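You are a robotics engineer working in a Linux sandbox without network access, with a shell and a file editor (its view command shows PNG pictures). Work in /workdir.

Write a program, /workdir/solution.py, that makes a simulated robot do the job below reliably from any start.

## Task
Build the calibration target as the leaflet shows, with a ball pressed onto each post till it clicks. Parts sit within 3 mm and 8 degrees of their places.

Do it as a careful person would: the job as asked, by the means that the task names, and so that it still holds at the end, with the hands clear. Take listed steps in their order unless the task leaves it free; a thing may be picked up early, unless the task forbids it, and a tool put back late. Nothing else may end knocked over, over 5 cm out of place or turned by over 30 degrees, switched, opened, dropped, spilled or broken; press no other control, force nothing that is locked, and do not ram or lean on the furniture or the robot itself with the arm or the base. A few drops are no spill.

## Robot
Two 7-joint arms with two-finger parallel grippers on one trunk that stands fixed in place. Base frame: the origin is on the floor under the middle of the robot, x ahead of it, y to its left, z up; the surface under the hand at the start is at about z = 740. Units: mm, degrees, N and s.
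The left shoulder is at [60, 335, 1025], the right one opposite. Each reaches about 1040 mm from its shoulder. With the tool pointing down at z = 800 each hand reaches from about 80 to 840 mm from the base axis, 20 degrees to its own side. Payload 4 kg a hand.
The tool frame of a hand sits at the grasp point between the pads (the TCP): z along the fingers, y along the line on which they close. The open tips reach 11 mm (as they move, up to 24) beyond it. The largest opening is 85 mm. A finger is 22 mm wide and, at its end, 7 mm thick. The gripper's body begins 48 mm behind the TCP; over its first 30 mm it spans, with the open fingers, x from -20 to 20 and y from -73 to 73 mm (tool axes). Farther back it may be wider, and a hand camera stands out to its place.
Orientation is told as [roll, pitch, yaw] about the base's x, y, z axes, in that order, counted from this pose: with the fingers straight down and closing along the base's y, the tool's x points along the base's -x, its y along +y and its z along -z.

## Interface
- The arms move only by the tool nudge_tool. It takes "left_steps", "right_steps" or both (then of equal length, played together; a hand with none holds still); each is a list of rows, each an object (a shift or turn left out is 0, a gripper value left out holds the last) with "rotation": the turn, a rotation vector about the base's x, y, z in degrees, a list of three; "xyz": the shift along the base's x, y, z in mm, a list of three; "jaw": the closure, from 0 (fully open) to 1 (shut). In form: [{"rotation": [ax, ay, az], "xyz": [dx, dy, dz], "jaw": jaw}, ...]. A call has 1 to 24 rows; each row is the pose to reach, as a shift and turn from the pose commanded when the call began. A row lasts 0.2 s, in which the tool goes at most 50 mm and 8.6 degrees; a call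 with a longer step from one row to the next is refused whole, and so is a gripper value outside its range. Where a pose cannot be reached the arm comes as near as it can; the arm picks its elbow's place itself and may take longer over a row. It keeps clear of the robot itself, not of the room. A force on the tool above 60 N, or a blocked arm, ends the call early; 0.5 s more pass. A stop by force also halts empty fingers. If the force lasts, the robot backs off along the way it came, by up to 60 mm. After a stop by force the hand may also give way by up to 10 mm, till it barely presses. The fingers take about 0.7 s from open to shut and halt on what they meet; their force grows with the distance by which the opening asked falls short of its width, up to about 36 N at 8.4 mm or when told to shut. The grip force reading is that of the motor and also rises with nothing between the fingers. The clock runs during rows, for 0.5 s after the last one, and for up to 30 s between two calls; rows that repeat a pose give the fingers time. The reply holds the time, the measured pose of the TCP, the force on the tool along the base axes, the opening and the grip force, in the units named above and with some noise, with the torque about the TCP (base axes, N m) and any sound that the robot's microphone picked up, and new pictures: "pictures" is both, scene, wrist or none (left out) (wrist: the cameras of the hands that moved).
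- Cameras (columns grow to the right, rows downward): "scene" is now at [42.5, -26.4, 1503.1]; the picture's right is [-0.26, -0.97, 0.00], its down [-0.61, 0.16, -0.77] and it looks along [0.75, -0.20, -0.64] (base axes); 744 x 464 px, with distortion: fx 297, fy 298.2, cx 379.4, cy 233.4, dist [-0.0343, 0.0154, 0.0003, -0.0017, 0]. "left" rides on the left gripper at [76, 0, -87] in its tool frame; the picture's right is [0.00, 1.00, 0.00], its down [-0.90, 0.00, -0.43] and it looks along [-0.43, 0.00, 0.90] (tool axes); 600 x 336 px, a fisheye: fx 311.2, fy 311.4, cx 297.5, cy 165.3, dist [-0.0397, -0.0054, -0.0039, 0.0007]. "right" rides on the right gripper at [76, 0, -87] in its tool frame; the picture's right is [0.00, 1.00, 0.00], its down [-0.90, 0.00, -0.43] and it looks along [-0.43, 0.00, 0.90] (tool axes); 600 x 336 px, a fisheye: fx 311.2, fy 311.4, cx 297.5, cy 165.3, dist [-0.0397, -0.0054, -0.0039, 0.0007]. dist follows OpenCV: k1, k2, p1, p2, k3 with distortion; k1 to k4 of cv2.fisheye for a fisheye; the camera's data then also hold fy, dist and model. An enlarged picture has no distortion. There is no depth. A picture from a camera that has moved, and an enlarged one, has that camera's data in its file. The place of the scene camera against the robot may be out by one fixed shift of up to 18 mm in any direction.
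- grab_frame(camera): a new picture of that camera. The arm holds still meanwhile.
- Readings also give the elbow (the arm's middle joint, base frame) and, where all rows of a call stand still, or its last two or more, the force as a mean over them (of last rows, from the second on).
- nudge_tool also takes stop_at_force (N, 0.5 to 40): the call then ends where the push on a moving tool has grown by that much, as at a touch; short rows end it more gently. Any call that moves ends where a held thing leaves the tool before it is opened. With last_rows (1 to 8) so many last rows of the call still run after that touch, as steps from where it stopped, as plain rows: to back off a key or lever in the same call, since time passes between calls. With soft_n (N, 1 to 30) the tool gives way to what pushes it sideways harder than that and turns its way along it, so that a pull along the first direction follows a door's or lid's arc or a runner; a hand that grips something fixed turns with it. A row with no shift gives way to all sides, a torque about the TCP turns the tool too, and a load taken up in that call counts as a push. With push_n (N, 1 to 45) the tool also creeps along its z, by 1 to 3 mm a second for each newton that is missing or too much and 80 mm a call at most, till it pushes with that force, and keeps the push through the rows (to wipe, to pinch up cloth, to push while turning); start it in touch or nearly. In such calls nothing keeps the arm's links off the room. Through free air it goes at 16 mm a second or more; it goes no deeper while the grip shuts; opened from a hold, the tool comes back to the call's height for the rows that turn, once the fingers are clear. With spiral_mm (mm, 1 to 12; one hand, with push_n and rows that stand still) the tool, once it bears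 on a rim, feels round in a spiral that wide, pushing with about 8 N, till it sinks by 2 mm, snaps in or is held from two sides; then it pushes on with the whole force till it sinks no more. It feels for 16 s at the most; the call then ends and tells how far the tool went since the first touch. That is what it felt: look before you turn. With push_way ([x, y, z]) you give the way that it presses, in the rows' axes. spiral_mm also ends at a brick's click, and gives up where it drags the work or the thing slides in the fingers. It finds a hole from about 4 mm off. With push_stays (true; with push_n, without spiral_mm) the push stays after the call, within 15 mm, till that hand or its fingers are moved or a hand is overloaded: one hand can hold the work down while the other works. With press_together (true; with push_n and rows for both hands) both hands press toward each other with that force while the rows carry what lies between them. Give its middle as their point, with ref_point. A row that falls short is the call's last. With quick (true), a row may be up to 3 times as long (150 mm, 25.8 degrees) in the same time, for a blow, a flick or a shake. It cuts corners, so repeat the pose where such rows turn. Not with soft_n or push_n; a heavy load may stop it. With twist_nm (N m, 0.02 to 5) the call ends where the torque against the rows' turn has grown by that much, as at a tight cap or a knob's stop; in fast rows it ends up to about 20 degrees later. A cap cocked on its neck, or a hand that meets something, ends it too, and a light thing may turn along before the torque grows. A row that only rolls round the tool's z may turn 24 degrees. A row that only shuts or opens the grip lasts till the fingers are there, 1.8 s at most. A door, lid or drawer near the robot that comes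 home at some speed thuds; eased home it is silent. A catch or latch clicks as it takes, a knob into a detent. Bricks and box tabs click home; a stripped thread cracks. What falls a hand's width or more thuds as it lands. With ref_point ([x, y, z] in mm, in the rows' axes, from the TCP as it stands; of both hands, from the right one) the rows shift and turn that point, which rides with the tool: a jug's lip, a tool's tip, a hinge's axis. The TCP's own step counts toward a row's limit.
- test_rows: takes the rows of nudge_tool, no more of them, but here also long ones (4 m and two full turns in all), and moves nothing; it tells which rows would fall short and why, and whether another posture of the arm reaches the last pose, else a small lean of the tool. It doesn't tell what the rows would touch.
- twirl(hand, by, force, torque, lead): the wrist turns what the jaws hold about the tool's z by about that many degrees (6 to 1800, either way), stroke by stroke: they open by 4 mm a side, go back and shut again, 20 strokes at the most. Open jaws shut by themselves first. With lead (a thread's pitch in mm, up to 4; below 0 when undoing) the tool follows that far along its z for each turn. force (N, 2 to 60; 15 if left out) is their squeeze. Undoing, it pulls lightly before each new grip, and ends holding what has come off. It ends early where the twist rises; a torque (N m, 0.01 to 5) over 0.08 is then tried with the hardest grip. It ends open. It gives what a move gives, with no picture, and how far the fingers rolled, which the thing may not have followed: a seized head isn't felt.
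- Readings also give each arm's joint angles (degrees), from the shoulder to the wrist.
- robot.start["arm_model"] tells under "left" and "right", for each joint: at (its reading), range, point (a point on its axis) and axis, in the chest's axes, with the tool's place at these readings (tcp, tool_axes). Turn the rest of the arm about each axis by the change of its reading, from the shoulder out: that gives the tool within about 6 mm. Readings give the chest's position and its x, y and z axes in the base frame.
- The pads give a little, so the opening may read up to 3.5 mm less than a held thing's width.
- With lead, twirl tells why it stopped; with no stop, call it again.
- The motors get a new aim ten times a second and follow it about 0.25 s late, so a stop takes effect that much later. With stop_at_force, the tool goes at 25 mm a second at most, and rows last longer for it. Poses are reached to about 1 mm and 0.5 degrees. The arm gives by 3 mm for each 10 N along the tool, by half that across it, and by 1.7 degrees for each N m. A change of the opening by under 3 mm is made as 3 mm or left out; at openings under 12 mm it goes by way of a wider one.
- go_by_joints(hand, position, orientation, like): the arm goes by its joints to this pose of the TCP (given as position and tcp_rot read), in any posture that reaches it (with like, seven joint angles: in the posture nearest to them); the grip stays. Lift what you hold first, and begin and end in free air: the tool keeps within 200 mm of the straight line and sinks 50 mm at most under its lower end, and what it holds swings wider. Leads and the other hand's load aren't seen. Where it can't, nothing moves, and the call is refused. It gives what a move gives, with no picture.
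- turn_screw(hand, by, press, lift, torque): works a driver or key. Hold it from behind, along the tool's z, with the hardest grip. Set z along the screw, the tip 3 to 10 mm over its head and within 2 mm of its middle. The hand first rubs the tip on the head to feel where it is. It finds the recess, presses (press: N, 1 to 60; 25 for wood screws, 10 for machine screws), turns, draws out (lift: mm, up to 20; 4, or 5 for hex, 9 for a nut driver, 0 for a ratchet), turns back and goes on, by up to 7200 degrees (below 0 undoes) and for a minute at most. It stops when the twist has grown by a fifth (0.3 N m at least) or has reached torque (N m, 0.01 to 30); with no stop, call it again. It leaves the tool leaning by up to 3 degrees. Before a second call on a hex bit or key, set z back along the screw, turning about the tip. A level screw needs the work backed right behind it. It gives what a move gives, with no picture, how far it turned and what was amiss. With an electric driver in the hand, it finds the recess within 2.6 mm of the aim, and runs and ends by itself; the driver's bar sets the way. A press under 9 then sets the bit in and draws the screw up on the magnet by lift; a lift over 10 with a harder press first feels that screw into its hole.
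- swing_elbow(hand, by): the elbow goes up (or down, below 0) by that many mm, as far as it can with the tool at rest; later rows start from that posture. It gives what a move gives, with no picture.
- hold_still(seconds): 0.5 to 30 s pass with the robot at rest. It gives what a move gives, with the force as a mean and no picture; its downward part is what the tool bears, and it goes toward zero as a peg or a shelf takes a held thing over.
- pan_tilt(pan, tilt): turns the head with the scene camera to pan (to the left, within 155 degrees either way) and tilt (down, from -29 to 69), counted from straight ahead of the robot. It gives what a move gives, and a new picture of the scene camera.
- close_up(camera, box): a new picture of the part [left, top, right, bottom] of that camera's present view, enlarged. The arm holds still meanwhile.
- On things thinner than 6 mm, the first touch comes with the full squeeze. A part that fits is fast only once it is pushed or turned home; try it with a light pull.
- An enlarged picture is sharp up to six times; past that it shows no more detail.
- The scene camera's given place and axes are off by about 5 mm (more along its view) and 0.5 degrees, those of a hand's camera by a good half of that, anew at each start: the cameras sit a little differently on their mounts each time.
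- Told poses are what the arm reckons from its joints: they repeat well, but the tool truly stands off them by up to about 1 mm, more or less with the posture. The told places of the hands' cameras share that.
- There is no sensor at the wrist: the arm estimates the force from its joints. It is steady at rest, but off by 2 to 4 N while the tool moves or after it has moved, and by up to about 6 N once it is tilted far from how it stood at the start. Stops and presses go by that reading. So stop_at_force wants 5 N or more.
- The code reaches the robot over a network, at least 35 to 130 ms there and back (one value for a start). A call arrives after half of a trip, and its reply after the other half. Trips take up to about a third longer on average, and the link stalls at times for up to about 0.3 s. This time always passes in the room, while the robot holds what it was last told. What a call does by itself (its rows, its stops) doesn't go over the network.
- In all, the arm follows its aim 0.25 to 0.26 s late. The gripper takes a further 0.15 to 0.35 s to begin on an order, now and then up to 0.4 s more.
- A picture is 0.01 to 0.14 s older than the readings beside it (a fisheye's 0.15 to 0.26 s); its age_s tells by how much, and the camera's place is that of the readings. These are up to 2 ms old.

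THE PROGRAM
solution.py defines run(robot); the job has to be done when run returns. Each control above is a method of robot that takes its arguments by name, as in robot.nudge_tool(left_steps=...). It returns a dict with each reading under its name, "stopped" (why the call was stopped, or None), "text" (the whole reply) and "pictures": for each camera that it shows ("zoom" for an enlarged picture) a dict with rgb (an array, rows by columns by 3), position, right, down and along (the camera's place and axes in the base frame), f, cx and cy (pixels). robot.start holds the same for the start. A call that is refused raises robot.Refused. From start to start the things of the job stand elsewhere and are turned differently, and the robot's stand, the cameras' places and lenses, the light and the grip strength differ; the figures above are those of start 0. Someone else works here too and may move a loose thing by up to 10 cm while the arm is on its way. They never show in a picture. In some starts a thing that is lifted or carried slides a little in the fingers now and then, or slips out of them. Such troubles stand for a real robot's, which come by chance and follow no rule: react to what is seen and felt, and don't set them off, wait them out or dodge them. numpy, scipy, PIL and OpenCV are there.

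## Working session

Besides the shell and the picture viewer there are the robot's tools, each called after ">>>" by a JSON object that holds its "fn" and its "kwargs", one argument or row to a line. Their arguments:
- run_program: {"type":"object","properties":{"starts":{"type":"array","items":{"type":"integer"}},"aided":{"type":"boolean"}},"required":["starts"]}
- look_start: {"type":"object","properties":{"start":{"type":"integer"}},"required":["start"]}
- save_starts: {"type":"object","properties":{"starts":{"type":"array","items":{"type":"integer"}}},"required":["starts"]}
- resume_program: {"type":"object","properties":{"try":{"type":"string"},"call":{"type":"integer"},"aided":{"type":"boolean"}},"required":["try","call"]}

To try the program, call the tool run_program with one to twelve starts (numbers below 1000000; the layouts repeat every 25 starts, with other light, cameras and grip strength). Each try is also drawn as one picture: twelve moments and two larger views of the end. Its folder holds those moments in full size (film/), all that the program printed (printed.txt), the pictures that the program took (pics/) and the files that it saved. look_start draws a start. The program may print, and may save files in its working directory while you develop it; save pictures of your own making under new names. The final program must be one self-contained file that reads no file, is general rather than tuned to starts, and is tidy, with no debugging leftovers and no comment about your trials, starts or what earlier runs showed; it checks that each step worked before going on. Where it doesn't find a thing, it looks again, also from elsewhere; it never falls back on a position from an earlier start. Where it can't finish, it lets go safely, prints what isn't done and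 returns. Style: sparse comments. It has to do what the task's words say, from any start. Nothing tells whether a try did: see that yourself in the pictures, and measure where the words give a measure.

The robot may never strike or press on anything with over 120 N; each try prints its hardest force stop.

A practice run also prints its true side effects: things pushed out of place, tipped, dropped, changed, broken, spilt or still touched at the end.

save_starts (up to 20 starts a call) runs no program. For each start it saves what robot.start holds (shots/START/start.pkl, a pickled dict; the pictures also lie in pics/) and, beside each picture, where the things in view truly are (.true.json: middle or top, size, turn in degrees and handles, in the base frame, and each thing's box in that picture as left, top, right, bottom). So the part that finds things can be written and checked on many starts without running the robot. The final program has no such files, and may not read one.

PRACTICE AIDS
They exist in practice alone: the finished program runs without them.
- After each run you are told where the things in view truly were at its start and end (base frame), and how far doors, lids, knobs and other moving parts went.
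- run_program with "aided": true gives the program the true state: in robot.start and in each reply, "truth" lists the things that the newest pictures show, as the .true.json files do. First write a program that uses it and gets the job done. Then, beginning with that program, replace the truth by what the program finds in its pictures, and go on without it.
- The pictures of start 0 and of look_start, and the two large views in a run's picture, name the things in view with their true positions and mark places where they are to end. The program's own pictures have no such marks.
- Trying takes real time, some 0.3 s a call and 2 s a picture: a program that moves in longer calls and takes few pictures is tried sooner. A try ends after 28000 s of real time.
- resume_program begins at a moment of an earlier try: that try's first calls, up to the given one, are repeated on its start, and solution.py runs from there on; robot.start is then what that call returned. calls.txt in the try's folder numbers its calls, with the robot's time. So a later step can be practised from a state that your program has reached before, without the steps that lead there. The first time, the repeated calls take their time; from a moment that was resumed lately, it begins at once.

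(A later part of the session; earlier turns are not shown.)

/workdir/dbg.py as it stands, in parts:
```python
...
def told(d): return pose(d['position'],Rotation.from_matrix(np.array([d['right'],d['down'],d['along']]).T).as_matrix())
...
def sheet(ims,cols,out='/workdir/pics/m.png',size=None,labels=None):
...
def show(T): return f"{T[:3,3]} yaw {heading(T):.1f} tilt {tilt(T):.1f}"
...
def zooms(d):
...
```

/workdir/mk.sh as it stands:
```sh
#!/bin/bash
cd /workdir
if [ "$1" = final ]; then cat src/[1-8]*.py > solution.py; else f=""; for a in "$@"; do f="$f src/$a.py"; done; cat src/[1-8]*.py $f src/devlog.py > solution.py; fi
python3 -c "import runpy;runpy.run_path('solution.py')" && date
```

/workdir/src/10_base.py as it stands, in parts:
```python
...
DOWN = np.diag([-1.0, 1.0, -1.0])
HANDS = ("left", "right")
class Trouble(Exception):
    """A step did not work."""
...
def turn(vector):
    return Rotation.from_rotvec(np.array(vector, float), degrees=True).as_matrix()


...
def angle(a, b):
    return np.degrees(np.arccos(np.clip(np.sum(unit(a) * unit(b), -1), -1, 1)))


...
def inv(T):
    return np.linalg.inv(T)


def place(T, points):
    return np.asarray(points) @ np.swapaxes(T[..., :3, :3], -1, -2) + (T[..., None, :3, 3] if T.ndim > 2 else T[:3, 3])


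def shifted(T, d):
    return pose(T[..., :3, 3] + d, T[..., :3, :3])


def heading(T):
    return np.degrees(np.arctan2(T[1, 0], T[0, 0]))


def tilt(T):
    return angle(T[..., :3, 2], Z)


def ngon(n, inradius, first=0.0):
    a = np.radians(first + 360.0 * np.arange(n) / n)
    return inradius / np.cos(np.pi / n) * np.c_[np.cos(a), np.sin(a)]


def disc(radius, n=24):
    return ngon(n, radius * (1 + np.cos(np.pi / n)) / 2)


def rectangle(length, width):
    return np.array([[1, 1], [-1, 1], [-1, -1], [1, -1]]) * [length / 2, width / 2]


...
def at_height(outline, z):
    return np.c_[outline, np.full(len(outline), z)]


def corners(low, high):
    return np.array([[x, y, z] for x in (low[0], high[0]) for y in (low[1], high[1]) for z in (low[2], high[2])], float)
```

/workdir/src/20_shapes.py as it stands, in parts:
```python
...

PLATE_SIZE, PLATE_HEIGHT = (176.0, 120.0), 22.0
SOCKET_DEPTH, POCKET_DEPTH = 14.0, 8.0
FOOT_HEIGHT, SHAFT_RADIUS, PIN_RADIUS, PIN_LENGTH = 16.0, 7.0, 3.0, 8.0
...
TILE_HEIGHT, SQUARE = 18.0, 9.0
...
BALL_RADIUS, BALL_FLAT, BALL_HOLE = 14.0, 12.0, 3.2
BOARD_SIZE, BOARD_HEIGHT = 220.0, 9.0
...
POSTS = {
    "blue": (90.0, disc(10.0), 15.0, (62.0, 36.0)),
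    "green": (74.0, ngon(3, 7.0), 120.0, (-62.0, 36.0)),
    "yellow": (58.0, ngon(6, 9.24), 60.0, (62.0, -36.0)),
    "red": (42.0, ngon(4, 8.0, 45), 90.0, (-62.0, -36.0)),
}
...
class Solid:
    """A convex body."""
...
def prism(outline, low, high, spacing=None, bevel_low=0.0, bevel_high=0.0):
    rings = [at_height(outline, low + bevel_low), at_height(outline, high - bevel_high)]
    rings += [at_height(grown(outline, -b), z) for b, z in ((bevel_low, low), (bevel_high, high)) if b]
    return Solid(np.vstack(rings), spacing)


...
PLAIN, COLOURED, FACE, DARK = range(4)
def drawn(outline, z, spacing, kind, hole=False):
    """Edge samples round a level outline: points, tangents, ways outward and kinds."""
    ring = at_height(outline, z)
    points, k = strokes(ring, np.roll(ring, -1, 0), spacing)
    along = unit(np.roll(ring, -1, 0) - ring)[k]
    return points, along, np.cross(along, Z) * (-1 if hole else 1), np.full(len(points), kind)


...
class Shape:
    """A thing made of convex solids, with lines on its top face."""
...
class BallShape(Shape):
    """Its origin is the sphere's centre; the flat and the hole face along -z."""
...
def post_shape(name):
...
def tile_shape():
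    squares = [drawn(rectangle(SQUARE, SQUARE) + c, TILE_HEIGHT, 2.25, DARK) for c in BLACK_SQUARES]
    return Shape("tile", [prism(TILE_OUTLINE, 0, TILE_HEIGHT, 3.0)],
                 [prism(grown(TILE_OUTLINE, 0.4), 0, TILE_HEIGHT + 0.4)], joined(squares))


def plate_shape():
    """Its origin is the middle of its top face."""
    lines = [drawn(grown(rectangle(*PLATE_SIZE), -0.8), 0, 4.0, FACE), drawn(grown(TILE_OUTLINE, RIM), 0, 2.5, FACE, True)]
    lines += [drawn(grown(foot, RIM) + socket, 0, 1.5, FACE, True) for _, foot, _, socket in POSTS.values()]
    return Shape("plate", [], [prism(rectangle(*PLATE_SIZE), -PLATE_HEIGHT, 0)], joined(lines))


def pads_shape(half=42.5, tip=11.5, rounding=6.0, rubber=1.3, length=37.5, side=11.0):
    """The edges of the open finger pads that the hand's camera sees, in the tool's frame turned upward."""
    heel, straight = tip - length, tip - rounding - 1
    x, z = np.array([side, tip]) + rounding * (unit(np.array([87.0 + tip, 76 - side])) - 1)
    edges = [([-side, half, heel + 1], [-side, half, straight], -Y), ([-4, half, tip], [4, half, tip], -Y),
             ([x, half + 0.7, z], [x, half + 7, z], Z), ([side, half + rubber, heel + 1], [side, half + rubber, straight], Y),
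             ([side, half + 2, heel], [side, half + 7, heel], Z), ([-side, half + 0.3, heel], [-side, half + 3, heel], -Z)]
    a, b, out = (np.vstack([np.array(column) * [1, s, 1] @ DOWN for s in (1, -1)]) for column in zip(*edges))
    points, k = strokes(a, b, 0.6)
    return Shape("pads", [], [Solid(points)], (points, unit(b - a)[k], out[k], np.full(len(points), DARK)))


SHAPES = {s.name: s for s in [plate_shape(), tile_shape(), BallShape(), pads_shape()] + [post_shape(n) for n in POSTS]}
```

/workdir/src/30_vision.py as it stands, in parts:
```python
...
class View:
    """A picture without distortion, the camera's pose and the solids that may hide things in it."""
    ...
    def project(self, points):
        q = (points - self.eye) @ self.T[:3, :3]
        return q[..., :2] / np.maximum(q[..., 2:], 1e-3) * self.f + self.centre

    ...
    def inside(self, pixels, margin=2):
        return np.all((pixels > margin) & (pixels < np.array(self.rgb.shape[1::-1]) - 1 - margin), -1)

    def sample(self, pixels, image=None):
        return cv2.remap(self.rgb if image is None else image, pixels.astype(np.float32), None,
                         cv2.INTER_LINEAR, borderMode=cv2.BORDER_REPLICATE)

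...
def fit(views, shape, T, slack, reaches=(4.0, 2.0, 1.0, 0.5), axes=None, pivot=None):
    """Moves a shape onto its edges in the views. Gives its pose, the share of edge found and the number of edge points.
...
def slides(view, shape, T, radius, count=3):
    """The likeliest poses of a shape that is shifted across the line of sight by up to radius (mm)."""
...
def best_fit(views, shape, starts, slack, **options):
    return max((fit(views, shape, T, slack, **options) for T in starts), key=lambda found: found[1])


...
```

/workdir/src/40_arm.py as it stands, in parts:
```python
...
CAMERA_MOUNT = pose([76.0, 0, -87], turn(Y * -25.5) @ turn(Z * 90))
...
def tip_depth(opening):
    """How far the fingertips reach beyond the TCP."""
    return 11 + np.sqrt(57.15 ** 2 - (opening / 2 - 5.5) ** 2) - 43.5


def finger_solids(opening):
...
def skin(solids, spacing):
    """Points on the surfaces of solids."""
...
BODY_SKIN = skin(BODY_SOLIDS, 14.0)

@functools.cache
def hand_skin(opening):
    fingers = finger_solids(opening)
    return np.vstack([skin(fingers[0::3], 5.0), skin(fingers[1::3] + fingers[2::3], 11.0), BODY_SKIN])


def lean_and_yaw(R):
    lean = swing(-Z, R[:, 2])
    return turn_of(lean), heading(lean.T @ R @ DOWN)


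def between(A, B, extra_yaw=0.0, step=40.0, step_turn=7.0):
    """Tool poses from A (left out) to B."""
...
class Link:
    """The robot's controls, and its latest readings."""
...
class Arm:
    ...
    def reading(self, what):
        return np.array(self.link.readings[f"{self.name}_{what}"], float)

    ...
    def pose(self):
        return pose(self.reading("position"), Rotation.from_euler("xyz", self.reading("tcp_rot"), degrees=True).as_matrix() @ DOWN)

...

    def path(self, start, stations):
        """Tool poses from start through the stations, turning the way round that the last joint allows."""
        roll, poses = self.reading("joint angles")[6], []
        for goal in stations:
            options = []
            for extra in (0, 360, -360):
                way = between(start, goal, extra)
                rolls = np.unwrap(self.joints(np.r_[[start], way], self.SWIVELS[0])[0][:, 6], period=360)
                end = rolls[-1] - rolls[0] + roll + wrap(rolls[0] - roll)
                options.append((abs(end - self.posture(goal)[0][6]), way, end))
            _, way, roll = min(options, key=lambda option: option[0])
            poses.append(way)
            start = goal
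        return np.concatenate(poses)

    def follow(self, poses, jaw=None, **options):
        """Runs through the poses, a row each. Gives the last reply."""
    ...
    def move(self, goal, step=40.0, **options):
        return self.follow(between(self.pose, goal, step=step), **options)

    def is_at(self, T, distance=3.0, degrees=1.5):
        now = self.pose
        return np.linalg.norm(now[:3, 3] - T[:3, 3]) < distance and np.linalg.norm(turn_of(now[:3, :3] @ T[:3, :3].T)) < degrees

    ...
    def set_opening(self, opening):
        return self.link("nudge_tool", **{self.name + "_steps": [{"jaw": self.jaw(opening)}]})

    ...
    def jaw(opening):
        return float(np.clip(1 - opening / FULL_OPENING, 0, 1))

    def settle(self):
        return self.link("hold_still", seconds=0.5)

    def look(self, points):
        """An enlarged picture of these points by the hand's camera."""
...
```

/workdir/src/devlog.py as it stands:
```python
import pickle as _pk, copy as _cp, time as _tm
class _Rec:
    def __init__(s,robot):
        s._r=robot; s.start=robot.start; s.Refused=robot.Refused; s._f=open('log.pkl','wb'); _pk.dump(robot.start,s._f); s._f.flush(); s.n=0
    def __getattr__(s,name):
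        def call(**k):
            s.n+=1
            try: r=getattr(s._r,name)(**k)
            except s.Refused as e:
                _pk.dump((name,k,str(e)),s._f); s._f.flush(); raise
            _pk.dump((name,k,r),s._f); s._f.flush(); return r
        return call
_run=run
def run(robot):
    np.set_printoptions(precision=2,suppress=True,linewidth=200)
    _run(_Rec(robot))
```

View /workdir/pics/m.png

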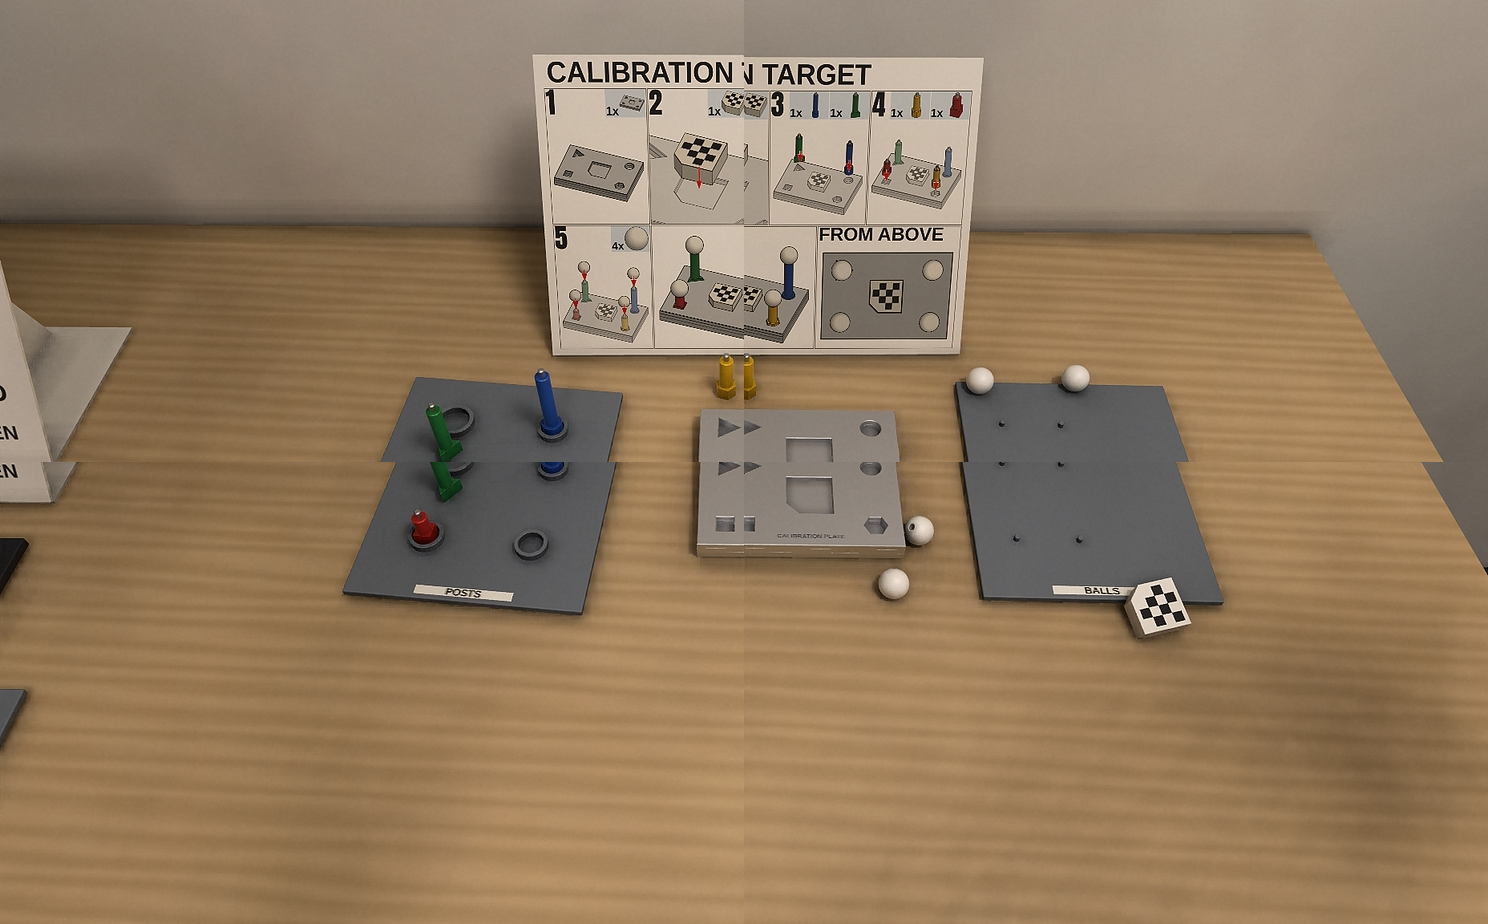

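```bash
cd /workdir && cat > src/50_plan.py <<'EOF'
# ---------------------------------------------------------------- planning

GAP = 7.5


class Thing:
    """A shape at a pose that may be off sideways by doubt (mm)."""

    def __init__(self, name, T, doubt=0.0):
        self.name, self.shape, self.T, self.doubt = name, SHAPES[name], T, doubt

    @property
    def middle(self):
        return place(self.T, self.shape.middle)

    @property
    def top(self):
        return place(self.T, self.shape.points)[:, 2].max()

    def box(self, margin):
        return place(self.T, corners(self.shape.points.min(0) - margin, self.shape.points.max(0) + margin))


def spread(image, radius):
    return cv2.dilate(image, cv2.getStructuringElement(cv2.MORPH_ELLIPSE, (2 * int(round(radius)) + 1,) * 2))


class Relief:
    """A map of heights over the table."""
    CELL, CORNER, SIZE = 2.0, np.array([100.0, -850.0]), (550, 850)

    def __init__(self, things, ground=None):
        self.maps = {0: np.full(self.SIZE, TABLE, np.float32) if ground is None else ground.copy()}
        for thing in things:
            for solid in thing.shape.cover:
                self.add(solid, thing.T, thing.doubt)

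    @classmethod
    def cells(cls, points):
        index = np.clip(np.round((points[..., :2] - cls.CORNER) / cls.CELL).astype(int), 0, np.array(cls.SIZE) - 1)
        return index[..., 0], index[..., 1]

    def add(self, solid, T, doubt):
        points = place(T, solid.points)
        rows, columns = self.cells(np.array([points.min(0) - doubt - 2, points.max(0) + doubt + 2]))
        window = np.s_[rows[0]:rows[1] + 1, columns[0]:columns[1] + 1]
        xy = np.stack(np.mgrid[window], -1) * self.CELL + self.CORNER
        planes = solid.planes @ inv(T)
        under = planes[:, 2] < -1e-4
        z = -(xy @ planes[:, :2].T + planes[:, 3]) / np.where(under, planes[:, 2], np.maximum(planes[:, 2], 1e-6))
        top = z[..., ~under].min(-1)
        top = np.where(top >= z[..., under].max(-1), top, 0).astype(np.float32)
        self.maps[0][window] = np.maximum(self.maps[0][window], spread(top, doubt / self.CELL))

    def height(self, points, margin=0):
        if margin not in self.maps:
            self.maps[margin] = spread(self.maps[0], margin / self.CELL)
        return self.maps[margin][self.cells(points)]

    def rise(self, points, margin):
        """How far the points have to go up to clear all that lies within the margin beside them."""
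        return (self.height(points, margin) - points[..., 2]).max(-1)

    def hand_rise(self, T, opening, margin):
        pads, rest = hand_skin(opening)
        return np.maximum(self.rise(place(T, pads), margin) + 2.5, self.rise(place(T, rest), margin + 5) + 6)


def width_of(name):
    return {"ball": 2 * BALL_RADIUS, "tile": 44.0}.get(name, 2 * SHAFT_RADIUS)


@functools.cache
def grasps(name):
    """Tool poses in a part's frame that close on it squarely, and the points of it that the pads may bear on."""
    if name == "ball":
        touch, level, yaws = np.zeros((1, 3)), None, np.arange(0, 360, 15)
    elif name == "tile":
        touch, level, yaws = at_height(np.vstack([disc(7, 8), [0, 0]]), TILE_HEIGHT - 3), POCKET_DEPTH + 2.5, np.arange(0, 360, 90)
    else:
        length = POSTS[name][0]
        touch = np.arange(FOOT_HEIGHT + 3, length - PIN_LENGTH - 3)[:, None] * Z
        level, yaws = max(FOOT_HEIGHT + 3, length - 40), np.arange(0, 360, 15)
    tip, poses = tip_depth(width_of(name)), []
    for lean in np.arange(-180, 180, 7.5):
        c, s = np.cos(np.radians(lean)), abs(np.sin(np.radians(lean)))
        R = turn(Y * lean) @ DOWN
        if level is None or abs(lean) > 60:
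            bite, height = 7.0, 0.0 if level is None else max(level, touch[:, 2].mean())
        else:
            bite = 7.0 if name != "tile" else 4.0
            height = level + bite * c + 11 * s
        if level is None or name == "tile" or abs(lean) <= 60:
            T = pose(Z * height - R[:, 2] * (tip - bite), R)
            poses += [pose(R=turn(Z * yaw)) @ T for yaw in yaws]
    return np.array(poses), touch


def hold(name, grasp):
    """How deep inside the pads' outline the part is touched, in mm."""
    q = place(inv(grasp), grasps(name)[1])
    tip = tip_depth(width_of(name))
    return np.minimum(11 - np.abs(q[..., 0]), tip - q[..., 2]).max(-1)


def lean_of(T):
    return angle(T[..., :3, 2], -Z)


def aloft(T, points, level):
    """Tool poses raised till these points of the tool's frame are all above the level."""
    return shifted(T, np.maximum(level - place(T, points)[..., 2].min(-1), 20)[..., None] * Z)


class Plan:
    """A part's way to a goal in one grip."""

    def __init__(self, cost, arm, grasp, goal):
        self.cost, self.arm, self.grasp, self.goal = cost, arm, grasp, goal


def crowding(relief, T, opening):
    """A cost for the hand at these poses that grows as things come near it."""
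    return sum(cost * (relief.hand_rise(T, opening, margin) > 0.5) for margin, cost in ((2, np.inf), (4, 2.0), (8, 0.7), (14, 0.3)))


def finite(cost):
    return np.where(np.isnan(cost), 0, cost)


def plans(part, goals, goal_costs, others, ground, arms, ceiling, most_lean):
    """The best plans that take a part to one of the goal poses, the best first."""
    family, opening = grasps(part.name)[0], width_of(part.name) + 2 * GAP
    with_part, without = Relief(others + [part], ground), Relief(others, ground)
    picks = part.T @ family
    sideways = np.abs(picks[:, 2, 1])
    picks = picks[(sideways < (0.5 if part.name == "tile" else 0.14)) & (lean_of(picks) < 66)]
    picks = picks[np.max([arm.ease(picks) for arm in arms], 0) > 3]
    picks = shifted(picks, np.maximum(with_part.hand_rise(picks, opening, 2), 0)[:, None] * Z)
    held = hold(part.name, inv(part.T) @ picks)
    picks, held = picks[held > 3.2], held[held > 3.2]
    if not len(picks):
        return []
    grips = inv(part.T) @ picks
    pick_cost = crowding(with_part, picks, opening) + np.maximum(6.5 - held, 0) * 0.6 + (lean_of(picks) / 35) ** 2
    puts = goals[None] @ grips[:, None]
    depth = place(grips, hand_skin(opening)[0])[..., 2].min(-1)
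    bottom = part.shape.points[:, 2].min()
    found = []
    for arm in arms:
        def strain(T, load):
            up = shifted(T, (ceiling + load - T[..., 2:3, 3]) * Z)
            ease = np.minimum(arm.ease(T), arm.ease(up) + 5)
            return np.where(ease > 6, (np.maximum(28 - ease, 0) / 12) ** 2, np.inf)

        load = np.maximum(grips[:, 2, 3] - bottom, 30)[:, None]
        cost = (pick_cost + strain(picks, load))[:, None] + goal_costs + (lean_of(puts) / 25) ** 2
        cost[(lean_of(puts) > most_lean) | (np.abs(puts[..., 2, 1]) > 0.14)] = np.inf
        i, j = np.nonzero(np.isfinite(cost))
        cost = cost[i, j] + strain(puts[i, j], load[i])
        order = np.argsort(cost)[:min(np.isfinite(cost).sum(), 1500)]
        for batch in np.array_split(order, len(order) // 100 + 1):
            if not len(batch) or (len(found) > 5 and cost[batch[0]] > found[5].cost):
                break
            total = cost[batch] + crowding(without, puts[i[batch], j[batch]], opening)
            found += [Plan(c, arm, grips[i[k]], goals[j[k]]) for c, k in zip(total, batch) if np.isfinite(c)]
            found.sort(key=lambda plan: plan.cost)
    return found[:6]


def route(arm, goal, relief, level):
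    """Tool poses to the goal: up till hand and load are above the level, across, and down."""
    start = arm.pose
    points = np.vstack(hand_skin(round(arm.opening)) + ((place(arm.grip, arm.part.shape.points),) if arm.part else ()))
    options = []
    for back in (0, 70, 140, 220):
        for lift in (0, 30, 60, 100, 150):
            ends = [shifted(T, Z * max(level + lift - place(T, points)[:, 2].min(), 0)) for T in (start, goal)]
            inner = [arm.drawn_in(T, back) for T in ends]
            ends = [arm.drawn_in(T, 0) for T in ends]
            poses = arm.path(start, [ends[0], inner[0], inner[1], ends[1], goal])
            swept = place(np.concatenate([between(a, b, step=15, step_turn=4) for a, b in zip([start, *poses], poses)]), points)
            fresh = np.minimum(*(np.linalg.norm(swept - place(T, points), axis=-1).mean(-1) for T in (start, goal)))
            sideways = np.minimum(*(np.linalg.norm((swept - place(T, points))[..., :2], axis=-1).max(-1) for T in (start, goal)))
            low = np.where(sideways > 12, level - 12 - swept[..., 2].min(-1), 0).max()
            blocked = max(np.where(sideways > 12, relief.rise(swept, 6) + 5, 0).max(), np.where(sideways > 60, relief.rise(swept, 26) + 10, 0).max())
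            if max(low, blocked) <= 0 and arm.ease(poses, roll=False).min() > -2:
                return poses
    raise Trouble(f"no free way for the {arm.name} hand")


EOF
python3 - <<'EOF'
import re
p='/workdir/src/40_arm.py'; s=open(p).read()
s=s.replace('''@functools.cache
def hand_skin(opening):
    fingers = finger_solids(opening)
    return np.vstack([skin(fingers[0::3], 5.0), skin(fingers[1::3] + fingers[2::3], 11.0), BODY_SKIN])
''','''@functools.cache
def hand_skin(opening):
    """Points on the pads, which reach farther as they close, and on the rest of the hand."""
    fingers = finger_solids(opening)
    pads = skin(fingers[0::3], 5.0) + Z * (tip_depth(max(opening - 15, 0)) - tip_depth(opening))
    return pads, np.vstack([skin(fingers[1::3] + fingers[2::3], 11.0), BODY_SKIN])
''')
s=s.replace('''    def path(self, start, stations):''','''    def drawn_in(self, T, by):
        """The pose moved toward the shoulder by that much, or by more if it is out of reach."""
        wrist = T[:3, 3] - self.WRIST * T[:3, 2] - self.shoulder
        out = np.hypot(wrist[0], wrist[1])
        most = np.sqrt(max((self.UPPER + self.FORE - 8) ** 2 - wrist[2] ** 2, 0))
        return shifted(T, -wrist * [1, 1, 0] / out * max(min(by, out - 380), out - most, 0))

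    def path(self, start, stations):''')
s=s.replace('''        for goal in stations:
            options = []''','''        for goal in stations:
            if poses and np.allclose(start, goal, atol=0.01):
                continue
            options = []''')
open(p,'w').write(s)
p='/workdir/src/20_shapes.py'; s=open(p).read()
s=s.replace('''PLATE_SIZE, PLATE_HEIGHT''','''TABLE = 740.0
PLATE_SIZE, PLATE_HEIGHT''',1)
s=s.replace('''def pads_shape(''','''def board_shape(name, radius, height, spots):
    slab = prism(rectangle(BOARD_SIZE, BOARD_SIZE), 0, BOARD_HEIGHT)
    bumps = [prism(ngon(12, radius) + spot, 0, BOARD_HEIGHT + height) for spot in spots]
    return Shape(name, [], [slab] + bumps, drawn(rectangle(BOARD_SIZE, BOARD_SIZE), BOARD_HEIGHT, 5.0, FACE))


def pads_shape(''')
s=s.replace('''SHAPES = {s.name: s for s in [plate_shape(), tile_shape(), BallShape(), pads_shape()] + [post_shape(n) for n in POSTS]}''','''SHAPES = {s.name: s for s in [plate_shape(), tile_shape(), BallShape(), pads_shape(), *map(post_shape, POSTS),
                              board_shape("post board", 20.0, 8.0, rectangle(100, 100)),
                              board_shape("ball board", 4.0, 6.0, rectangle(100, 100))]}''')
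open(p,'w').write(s)
EOF
python3 - <<'EOF'
exec(open('/workdir/dbg.py').read())
# rectified views of the boards to measure rings and pegs
ims=[]
for d in ('008_start2','008_start9'):
    z=zooms(d); th={t['name']:t for p in z[:4] for t in p['truth']}
    vs=[View(p,told(p)) for p in z[:4]]
    for nm in ('post board','ball board'):
        t=th[nm]; T=pose([*t['centre'][:2],749],turn(Z*t['yaw']))
        g=np.stack(np.meshgrid(np.arange(-150,150,.5),-np.arange(-150,150,.5)),-1); P=place(T,np.dstack([g,0*g[...,0]]))
        im=np.zeros((600,600,3))
        for v in vs:
            px=v.project(P); m=v.inside(px,0); im[m]=v.sample(px)[m]
        ims.append(np.clip(im*1.3,0,255).astype(np.uint8))
sheet(ims,2)
EOF
```

```text
Traceback (most recent call last):
  File "<stdin>", line 8, in <module>
KeyError: 'post board'
```

View /workdir/pics/m.png

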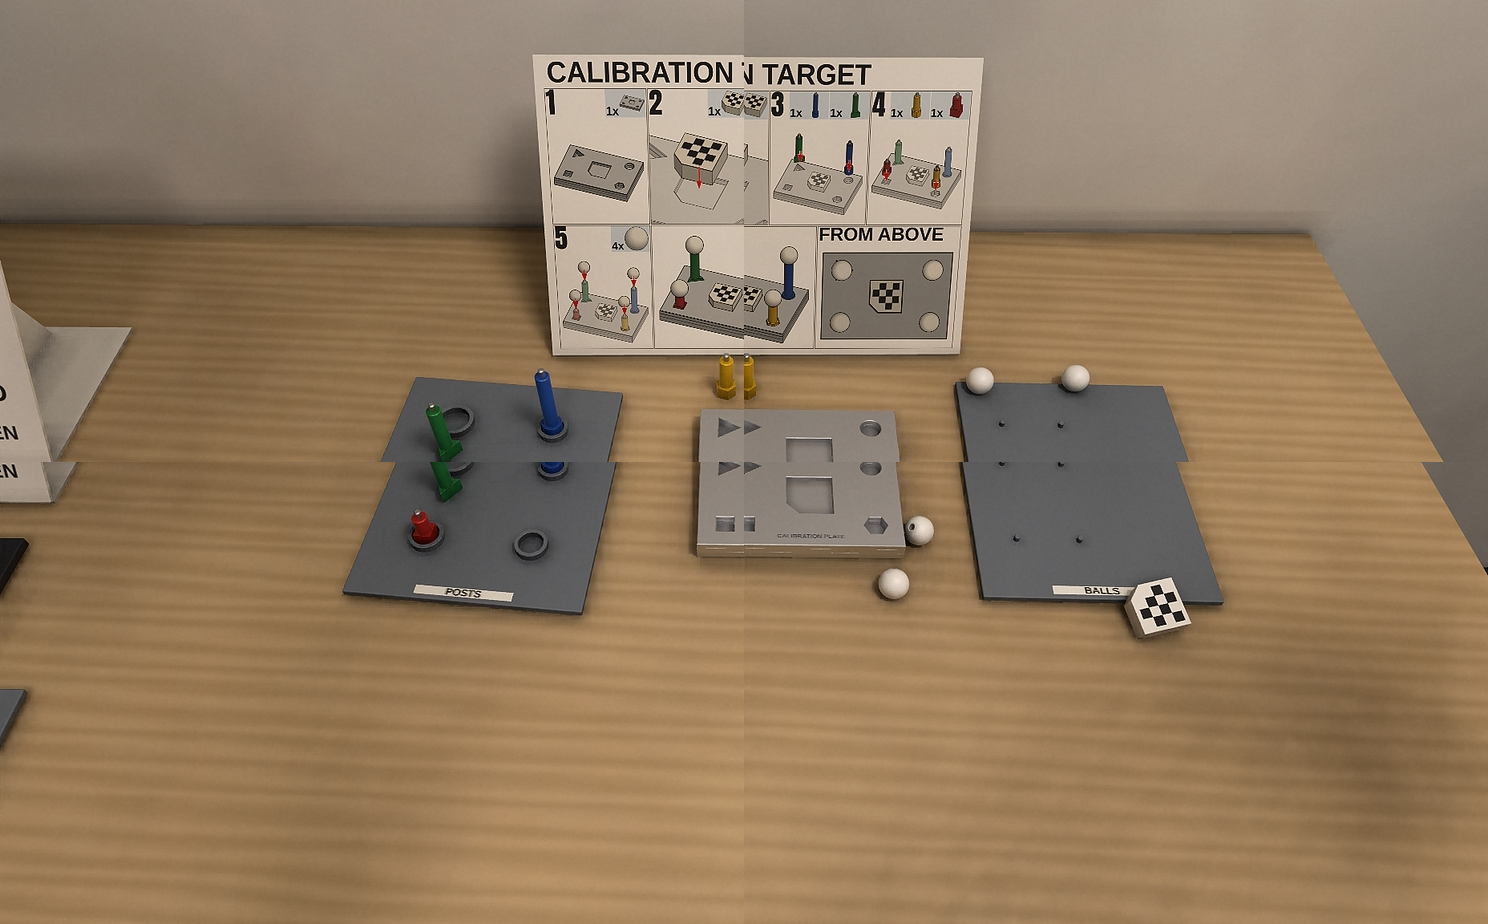

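```bash
cd /workdir && cat >> dbg.py <<'EOF'
import json
def true_things(s):
    th={}
    for c in ['scene','left','right']:
        for t in json.load(open(f'/workdir/shots/{s%25}/pics/000_{c}.true.json'))['things']: th[(t['name'],tuple(t['centre']))]=t
    return list(th.values())
EOF
python3 - <<'EOF'
exec(open('/workdir/dbg.py').read())
ims=[]
for s in (2,9):
    z=zooms(f'008_start{s}'); th={t['name']:t for t in true_things(s)}
    vs=[View(p,told(p)) for p in z[:4]]
    for nm in ('post board','ball board'):
        t=th[nm]; T=pose([*t['centre'][:2],740],turn(Z*t['yaw']))
        T,sc,_=fit(vs,SHAPES[nm],T,[30,30,30,.01,.01,3],reaches=(30,15,8,4,2,1)); print(show(T),t['centre'],t['yaw'],sc)
        g=np.stack(np.meshgrid(np.arange(-125,125,.5),-np.arange(-125,125,.5)),-1); P=place(T,np.dstack([g,0*g[...,0]+9]))
        im=np.zeros((500,500,3))
        for v in vs:
            px=v.project(P); m=v.inside(px,0); im[m]=v.sample(px)[m]
        im=np.clip(im*1.3,0,255).astype(np.uint8); im[50::100,::4]=255; im[::4,50::100]=255
        ims.append(im)
sheet(ims,2)
print([ (t['name'],t['centre'],t['size'],t['yaw']) for t in true_things(2)+[t for p in z for t in p['truth'] or []] if t['name'] not in('socket plate','white gauge ball') and 'post' not in t['name']][:10])
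EOF
```

```text
[598.05 235.89 742.15] yaw -95.5 tilt 0.0 [617.0, 231.0, 748.0] -95.0 0.6673330395134796
[ 622.5  -323.67  731.52] yaw -90.9 tilt 0.0 [622.0, -326.0, 747.0] -91.0 0.51657270280908
[668.91 360.76 730.85] yaw -89.9 tilt 0.0 [668.0, 365.0, 748.0] -90.0 0.6757989870399099
[ 655.37 -158.84  731.42] yaw -90.7 tilt 0.0 [653.0, -152.0, 747.0] -91.0 0.6918836446681239
[('chequered tile', [499.0, -364.0, 755.0], [44.0, 44.0, 18.0], -166.0), ('ball board', [622.0, -326.0, 747.0], [220.0, 220.0, 15.0], -91.0), ('chequered tile', [686.0, -220.0, 758.0], [44.0, 44.0, 18.0], -106.0), ('green hose plug', [406.0, 792.0, 756.0], [15.0, 15.0, 40.0], 0.0), ('red hose plug', [447.0, 792.0, 756.0], [15.0, 15.0, 40.0], 0.0), ('chequered tile', [686.0, -220.0, 758.0], [44.0, 44.0, 18.0], -106.0), ('green hose plug', [406.0, 792.0, 756.0], [15.0, 15.0, 40.0], 0.0), ('red hose plug', [447.0, 792.0, 756.0], [15.0, 15.0, 40.0], 0.0), ('chequered tile', [686.0, -220.0, 758.0], [44.0, 44.0, 18.0], -106.0), ('green hose plug', [406.0, 792.0, 756.0], [15.0, 15.0, 40.0], 0.0)]
```

View /workdir/pics/m.png

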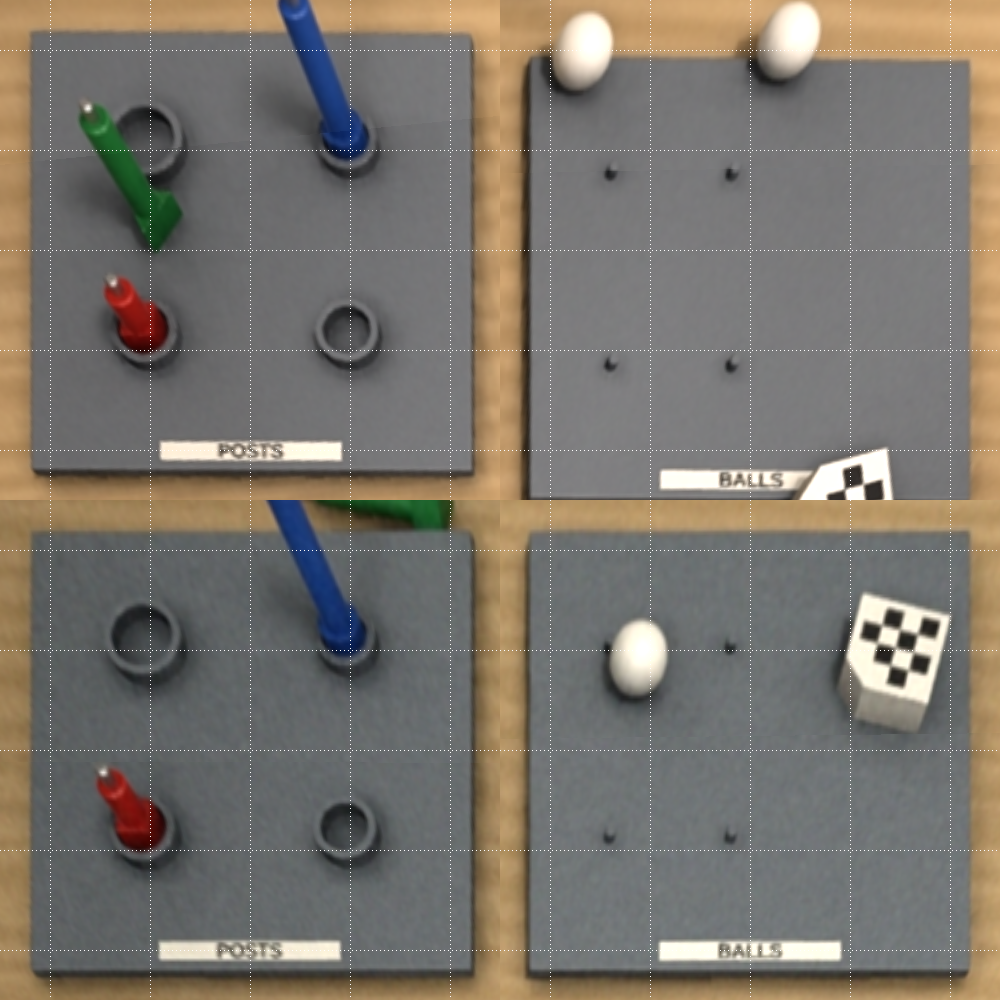

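```bash
cd /workdir && python3 - <<'EOF'
p='/workdir/src/20_shapes.py'; s=open(p).read()
s=s.replace('''board_shape("post board", 20.0, 8.0, rectangle(100, 100)),''','''board_shape("post board", 18.5, 8.0, rectangle(100, 95) + [0, 2.5]),''')
s=s.replace('''board_shape("ball board", 4.0, 6.0, rectangle(100, 100))]}''','''board_shape("ball board", 3.0, 6.0, rectangle(60, 95) + [-40, 2.5]), leaflet_shape()]}''')
s=s.replace('''def pads_shape(''','''def leaflet_shape(width=420.0, height=265.0, lean=20.0):
    """Its origin is the middle of its lower edge; it leans back along y, on a stand."""
    back, up = height * np.sin(np.radians(lean)), height * np.cos(np.radians(lean))
    side = np.array([[0, 0], [back, up], [back + 8, up], [200, 0]])
    return Shape("leaflet", [], [Solid(np.vstack([np.c_[np.full(4, x), side] for x in (-width / 2, width / 2)]))])


def pads_shape(''')
open(p,'w').write(s)
EOF
cat > src/xlib.py <<'EOF'
def show(T): return f"{T[:3,3]} yaw {heading(T):.1f} tilt {tilt(T):.1f}"
NAMES={'socket plate':'plate','chequered tile':'tile','white gauge ball':'ball','blue post':'blue','green post':'green','yellow post':'yellow','red post':'red','post board':'post board','ball board':'ball board'}
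def truths(ts):
    out=[]
    for t in ts:
        n=NAMES.get(t['name'])
        if not n: continue
        T=pose(t['centre'],turn(Z*t['yaw']))
        T[2,3]={'plate':t['foot_top_z'][1],'ball':t['centre'][2]-1}.get(n,t['foot_top_z'][0])
        out.append(Thing(n,T))
    P=[t for t in out if t.name=='plate'][0].T
    out.append(Thing('leaflet',pose([815,P[1,3],740],turn(Z*-90))))
    return out
def calibrate(a):
    vs=[a.look(place(a.pose,corners([-14,s*46-10,-28],[14,s*46+10,14]))) for s in (1,-1)]
    for v in vs: v.T=CAMERA_MOUNT; v.screens=[]
    sh=SHAPES['pads']
    T,s,c=best_fit(vs,sh,[shifted(T,v.T[:3,2]*d) for v in vs for T in slides(v,sh,pose(R=DOWN),14,1) for d in (-4,0,4)],[9,9,9,.3,.3,.3],reaches=(6,3,1.5,.7,.4),pivot=DOWN@CAMERA_MOUNT[:3,3])
    a.mount=inv(T@pose(R=DOWN))@CAMERA_MOUNT; print('calib',a.name,round(s,2),a.mount[:3,3]); a.calibrated=True
def st(a,r,tag):
    print(f"  {tag}: {a.pose[:3,3]} F{a.reading('wrist_force')} w{a.opening} g{a.reading('gripper_force')} stop={(r['stopped'] or '')[:60]} {r.get('sound','')}")
def seats(name,P):
    if name=='tile': return np.array([P@pose([0,0,-POCKET_DEPTH])])
    L,foot,sym,s=POSTS[name]
    return np.array([P@pose([*s,-SOCKET_DEPTH],turn(Z*k)) for k in np.arange(0,360,sym)])
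EOF
cat > src/e3.py <<'EOF'
def run(robot):
    link=Link(robot); arms=[Arm(link,h) for h in HANDS]
    things=[]; ground=None; CEIL=870
    def go(a,T):
        r=a.follow(route(a,T,Relief(things),CEIL)); a.settle()
        if not a.is_at(T): print('NOT AT',show(T),show(a.pose),r['text'][-400:]); raise Trouble()
    def park(a):
        T=pose([300,560*a.side,1060],turn(Z*75*a.side)@DOWN)
        if not a.is_at(T): go(a,T)
    for a in arms: park(a)
    things+=truths(link('pan_tilt',pan=0,tilt=51)['truth']); plate=[t for t in things if t.name=='plate'][0]
    def job(part,goals,press):
        name,sh=part.name,part.shape; others=[t for t in things if t is not part]
        ps=plans(part,goals,np.zeros(len(goals)),others,ground,arms,CEIL,35)
        if not ps: print(name,'no plan'); return
        p=ps[0]; a=p.arm; goal=inv(plate.T)@p.goal; width=width_of(name)
        print(name,a.name,'cost',round(p.cost,2),lean_and_yaw((part.T@p.grasp)[:3,:3]),lean_and_yaw((p.goal@p.grasp)[:3,:3]))
        park(arms[a is arms[0]])
        go(a,aloft(part.T@p.grasp,np.vstack(hand_skin(85)),CEIL))
        if not a.calibrated: calibrate(a)
        v=a.look(part.box(10))
        slack=[4,4,.3,.1,.1,5] if name!='ball' else [4,4,.3,.01,.01,.01]
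        T2,s,c=best_fit([v],sh,slides(v,sh,part.T,6,2),slack,reaches=(2,1,.5)); print('  seen',show(T2),round(s,2),'truth',show(part.T)); part.T=T2
        G=part.T@p.grasp
        a.move(shifted(G,Z*30),jaw=a.jaw(width+2*GAP)); a.settle(); a.look(part.box(10)); r=a.move(G,stop_at_force=10); st(a,r,'down')
        r=a.set_opening(0); st(a,r,'shut')
        grip=inv(a.pose)@part.T; grip[1,3]=0; things.remove(part); a.part,a.grip=part,grip
        r=a.move(shifted(a.pose,Z*40),step=20); st(a,r,'lift')
        go(a,aloft(plate.T@goal@inv(grip),place(grip,sh.points),CEIL))
        part.T=a.pose@grip
        v=a.look(part.box(8))
        T2,s,c=fit([v],sh,part.T,[2,.3,1,.5,1,3] if name!='ball' else [2,.3,.3,.01,.01,.01],reaches=(2,1,.5),axes=a.pose[:3,:3]); print('  in hand',show(inv(part.T)@T2),round(s,2))
        a.grip=grip=inv(a.pose)@T2
        v=a.look(plate.box(3)); v.screens+=[(so,a.pose@grip) for so in sh.cover]+[(so,t.T) for t in things if t.name in POSTS for so in t.shape.cover]
        P2,s,c=fit([v],plate.shape,plate.T,[5,5,.3,.1,.1,3],reaches=(4,2,1,.5)); print('  plate',show(P2),round(s,2)); plate.T=P2
        G=plate.T@goal@inv(grip); print('  aim',G[:3,3])
        r=a.move(shifted(G,Z*(20 if name!='ball' else 14))); a.settle(); st(a,r,'over')
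        part.T=plate.T@goal; a.look(place(part.T,corners([-35,-35,-20],[35,35,50])))
        r=a.move(shifted(G,-Z*12),step=4,stop_at_force=8); st(a,r,'in'); r=a.settle(); st(a,r,'rest')
        r=a.follow([a.pose]*8,push_n=press,push_way=[0,0,-1]); st(a,r,'push'); print('   ',[l[:300] for l in r['text'].split('\n') if not l.startswith(('time','left_','right_','chest','head','picture','left joints','right joints'))])
        r=a.settle(); st(a,r,'rest')
        r=a.set_opening(width+2*GAP); st(a,r,'open'); a.part=None; things.append(part)
        a.move(shifted(a.pose,Z*60),step=20); a.set_opening(85); a.settle()
        a.look(part.box(15))
    for n in ['tile',*POSTS]:
        job([t for t in things if t.name==n][0],seats(n,plate.T),15)
    for n,b in zip(['red','yellow','green','blue'],[t for t in things if t.name=='ball']):
        job(b,seats('blue',plate.T)@pose([0,0,0])*0+np.array([plate.T@pose([*POSTS[n][3],POSTS[n][0]-SOCKET_DEPTH-PIN_LENGTH+BALL_FLAT],turn(Z*k)) for k in range(0,360,15)]),30)
    for a in arms: park(a)
    link('grab_frame',camera='scene')
EOF
python3 - <<'EOF'
exec(open('/workdir/dbg.py').read()); exec(open('/workdir/src/xlib.py').read())
import time
class R: pass
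for s in (3,0,7,17,19,18):
    r=R(); r.start=pickle.load(open(f'shots/{s}/start.pkl','rb')); link=Link(r); arms=[Arm(link,h) for h in HANDS]
    things=truths(true_things(s)); plate=[t for t in things if t.name=='plate'][0]
    print('start',s)
    balls=[t for t in things if t.name=='ball']
    for k,n in enumerate(['tile',*POSTS,'red','yellow','green','blue']):
        try: part=[t for t in things if t.name==n][0] if k<5 else balls[k-5]
        except IndexError: continue
        goals=seats(n,plate.T) if k<5 else np.array([plate.T@pose([*POSTS[n][3],POSTS[n][0]-SOCKET_DEPTH-PIN_LENGTH+BALL_FLAT],turn(Z*k)) for k in range(0,360,15)])
        t0=time.time(); ps=plans(part,goals,np.zeros(len(goals)),[t for t in things if t is not part],None,arms,870,35)
        if not ps: print('  ',part.name,'none',part.T[:3,3]); part.T=goals[0]; continue
        p=ps[0]; f=lambda T:f'{lean_of(T):.0f}/{lean_and_yaw(T[:3,:3])[1]:.0f}'
        print('  ',part.name,p.arm.name,round(p.cost,1),f(part.T@p.grasp),f(p.goal@p.grasp),round(hold(part.name,p.grasp),1),round(time.time()-t0,2),end=';'); part.T=p.goal
    print()
EOF
./mk.sh xlib e3
```

```text
start 3
   tile none [763. -68. 740.]
   blue none [720. 208. 749.]
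   green none [788.  98. 740.]
   yellow none [767. 288. 749.]
   red none [618. 301. 749.]
   ball none [500.  69. 752.]
   ball none [532. -86. 752.]
   ball none [ 576. -438.  752.]
   ball none [ 689. -113.  752.]

start 0
   tile none [ 679. -368.  749.]
   blue none [718. 215. 749.]
   green none [818. 264. 740.]
   yellow none [779. -48. 740.]
   red none [623. 315. 749.]
   ball none [ 506. -106.  752.]
   ball none [ 605. -478.  752.]
   ball none [ 541. -302.  761.]
   ball none [ 622. -115.  752.]

start 7
   tile none [ 478. -224.  740.]
   blue none [684. 121. 749.]
   green none [460. 268. 740.]
   yellow none [651. 259. 749.]
   red none [579. 210. 749.]
   ball none [ 642. -271.  761.]
   ball none [ 790. -374.  752.]
   ball none [ 788. -210.  752.]
   ball none [ 708. -404.  761.]

start 17
   tile none [ 870. -179.  740.]
   blue none [704. 321. 749.]
   green none [763.  32. 740.]
   yellow none [733. 184. 740.]
   red none [609. 421. 749.]
   ball none [658. 224. 752.]
   ball none [533. 174. 752.]
   ball none [ 663. -318.  752.]
   ball none [ 792. -104.  752.]

start 19
   tile none [ 617. -394.  749.]
   blue none [712. 232. 749.]
   green none [671. 373. 749.]
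   yellow none [938. 293. 740.]
   red none [607. 321. 749.]
   ball none [ 704. -352.  761.]
   ball none [542.  -9. 752.]
   ball none [506.  50. 752.]
   ball none [ 760. -352.  761.]

start 18
   tile none [ 702. -334.  749.]
   blue none [718. 265. 749.]
   green none [513.  79. 740.]
   yellow none [499. 293. 740.]
   red none [623. 365. 749.]
   ball none [ 750. -278.  761.]
   ball none [ 567. -217.  761.]
   ball none [780.  -3. 752.]
   ball none [ 673. -125.  761.]

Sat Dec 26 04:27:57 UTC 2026/workdir/src/50_plan.py:124: RuntimeWarning: invalid value encountered in multiply
  return sum(cost * (relief.hand_rise(T, opening, margin) > 0.5) for margin, cost in ((2, np.inf), (4, 2.0), (8, 0.7), (14, 0.3)))
```

```bash
cd /workdir && python3 - <<'EOF'
p='/workdir/src/50_plan.py'; s=open(p).read()
s=s.replace('''sum(cost * (relief.hand_rise(T, opening, margin) > 0.5) for margin, cost in ((2, np.inf), (4, 2.0), (8, 0.7), (14, 0.3)))''','''sum(np.where(relief.hand_rise(T, opening, margin) > 0.5, cost, 0) for margin, cost in ((2, np.inf), (4, 2.0), (8, 0.7), (14, 0.3)))''')
s=s.replace('''def finite(cost):
    return np.where(np.isnan(cost), 0, cost)


''','')
s=s.replace('''    depth = place(grips, hand_skin(opening)[0])[..., 2].min(-1)
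''','')
open(p,'w').write(s)
EOF
cat > t1.py <<'EOF'
exec(open('/workdir/dbg.py').read()); exec(open('/workdir/src/xlib.py').read())
import time
class R: pass
for s in map(int,sys.argv[1:]):
    r=R(); r.start=pickle.load(open(f'shots/{s}/start.pkl','rb')); link=Link(r); arms=[Arm(link,h) for h in HANDS]
    things=truths(true_things(s)); plate=[t for t in things if t.name=='plate'][0]
    print('start',s,end=': ')
    balls=[t for t in things if t.name=='ball']; t0=time.time()
    for k,n in enumerate(['tile',*POSTS,'red','yellow','green','blue']):
        try: part=[t for t in things if t.name==n][0] if k<5 else balls[k-5]
        except IndexError: continue
        goals=seats(n,plate.T) if k<5 else np.array([plate.T@pose([*POSTS[n][3],POSTS[n][0]-SOCKET_DEPTH-PIN_LENGTH+BALL_FLAT],turn(Z*k)) for k in range(0,360,15)])
        ps=plans(part,goals,np.zeros(len(goals)),[t for t in things if t is not part],None,arms,870,35)
        if not ps: print(part.name,'NONE',part.T[:2,3],end='; '); part.T=goals[0]; continue
        p=ps[0]; f=lambda T:f'{lean_of(T):.0f}/{lean_and_yaw(T[:3,:3])[1]:.0f}'
        print(part.name[:2],p.arm.name[0],round(p.cost,1),f(part.T@p.grasp),f(p.goal@p.grasp),round(hold(part.name,p.grasp)),end='; '); part.T=p.goal
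    print(round(time.time()-t0,1),'s')
EOF
python3 t1.py 3 0 7 17 19 18 12; ./mk.sh xlib e3
```

```text
start 3: tile NONE [763. -68.]; bl l 1.5 15/154 15/138 10; gr l 2.1 15/157 15/78 10; ye l 1.1 8/179 8/-177 11; re l 1.0 0/-116 0/153 11; ba l 1.0 0/-115 0/33 7; ba l 1.0 0/-174 0/138 7; ba r 1.5 15/-88 15/-132 7; ba r 1.1 8/-43 8/-27 7; 1.8 s
start 0: ti r 2.3 0/-125 0/167 4; bl l 1.1 8/150 8/-178 11; gr l 2.2 23/150 23/-133 10; ye r 2.2 23/-169 23/-148 10; re l 1.0 0/150 0/137 11; ba l 1.0 0/-93 0/107 7; ba r 1.0 0/46 0/-163 7; ba r 1.5 15/-88 15/-163 7; ba r 1.0 0/130 0/152 7; 1.8 s
start 7: ti r 2.2 0/132 0/-162 4; bl l 2.2 23/36 23/-12 10; gr l 1.1 0/91 0/168 11; ye l 1.5 15/-100 15/-12 10; re l 1.0 0/156 0/-12 11; ba r 1.0 0/-15 0/-102 7; ba r 1.5 15/-156 15/153 7; ba r 1.5 15/178 15/168 7; ba r 1.0 0/-178 0/-132 7; 1.6 s
start 17: tile NONE [ 870. -179.]; bl l 1.1 8/150 8/150 11; gr l 2.2 15/152 15/75 10; ye l 1.1 8/-62 8/-165 11; re l 1.0 0/150 0/150 11; ba l 1.0 0/-76 0/-120 7; ba l 1.0 0/162 0/15 7; ba r 2.6 23/-112 23/-150 6; ba r 1.8 15/-149 15/-135 7; 1.4 s
start 19: ti r 2.6 0/172 0/87 4; bl l 1.5 15/-144 15/162 10; gr l 1.1 8/-160 8/147 11; yellow NONE [938. 293.]; re l 1.0 0/156 0/147 11; ba r 1.1 8/-91 8/12 7; ba r 1.0 0/-21 0/132 7; ba l 1.1 8/-152 8/87 7; ba r 1.1 8/-145 8/-93 7; 1.6 s
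start 18: ti r 4.8 15/-58 15/92 3; bl l 1.5 15/75 15/2 10; gr l 1.1 8/-136 8/152 11; ye l 1.0 0/83 0/32 11; re l 1.0 0/150 0/152 11; ba r 1.5 15/-150 15/-133 7; ba r 1.0 0/148 0/-178 7; ball NONE [780.  -3.]; ba r 1.5 15/-98 15/-118 7; 1.6 s
start 12: ti r 7.4 15/74 15/72 3; bl l 1.5 15/154 15/147 10; gr l 1.5 15/112 15/147 10; ye l 2.2 15/164 15/132 6; re l 1.0 0/64 0/132 11; ba r 2.6 23/-96 23/-153 6; ba r 1.1 8/-54 8/162 7; ba l 1.5 15/-80 15/12 7; ba r 1.5 15/148 15/-153 7; 1.6 s
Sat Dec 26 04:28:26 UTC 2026
```

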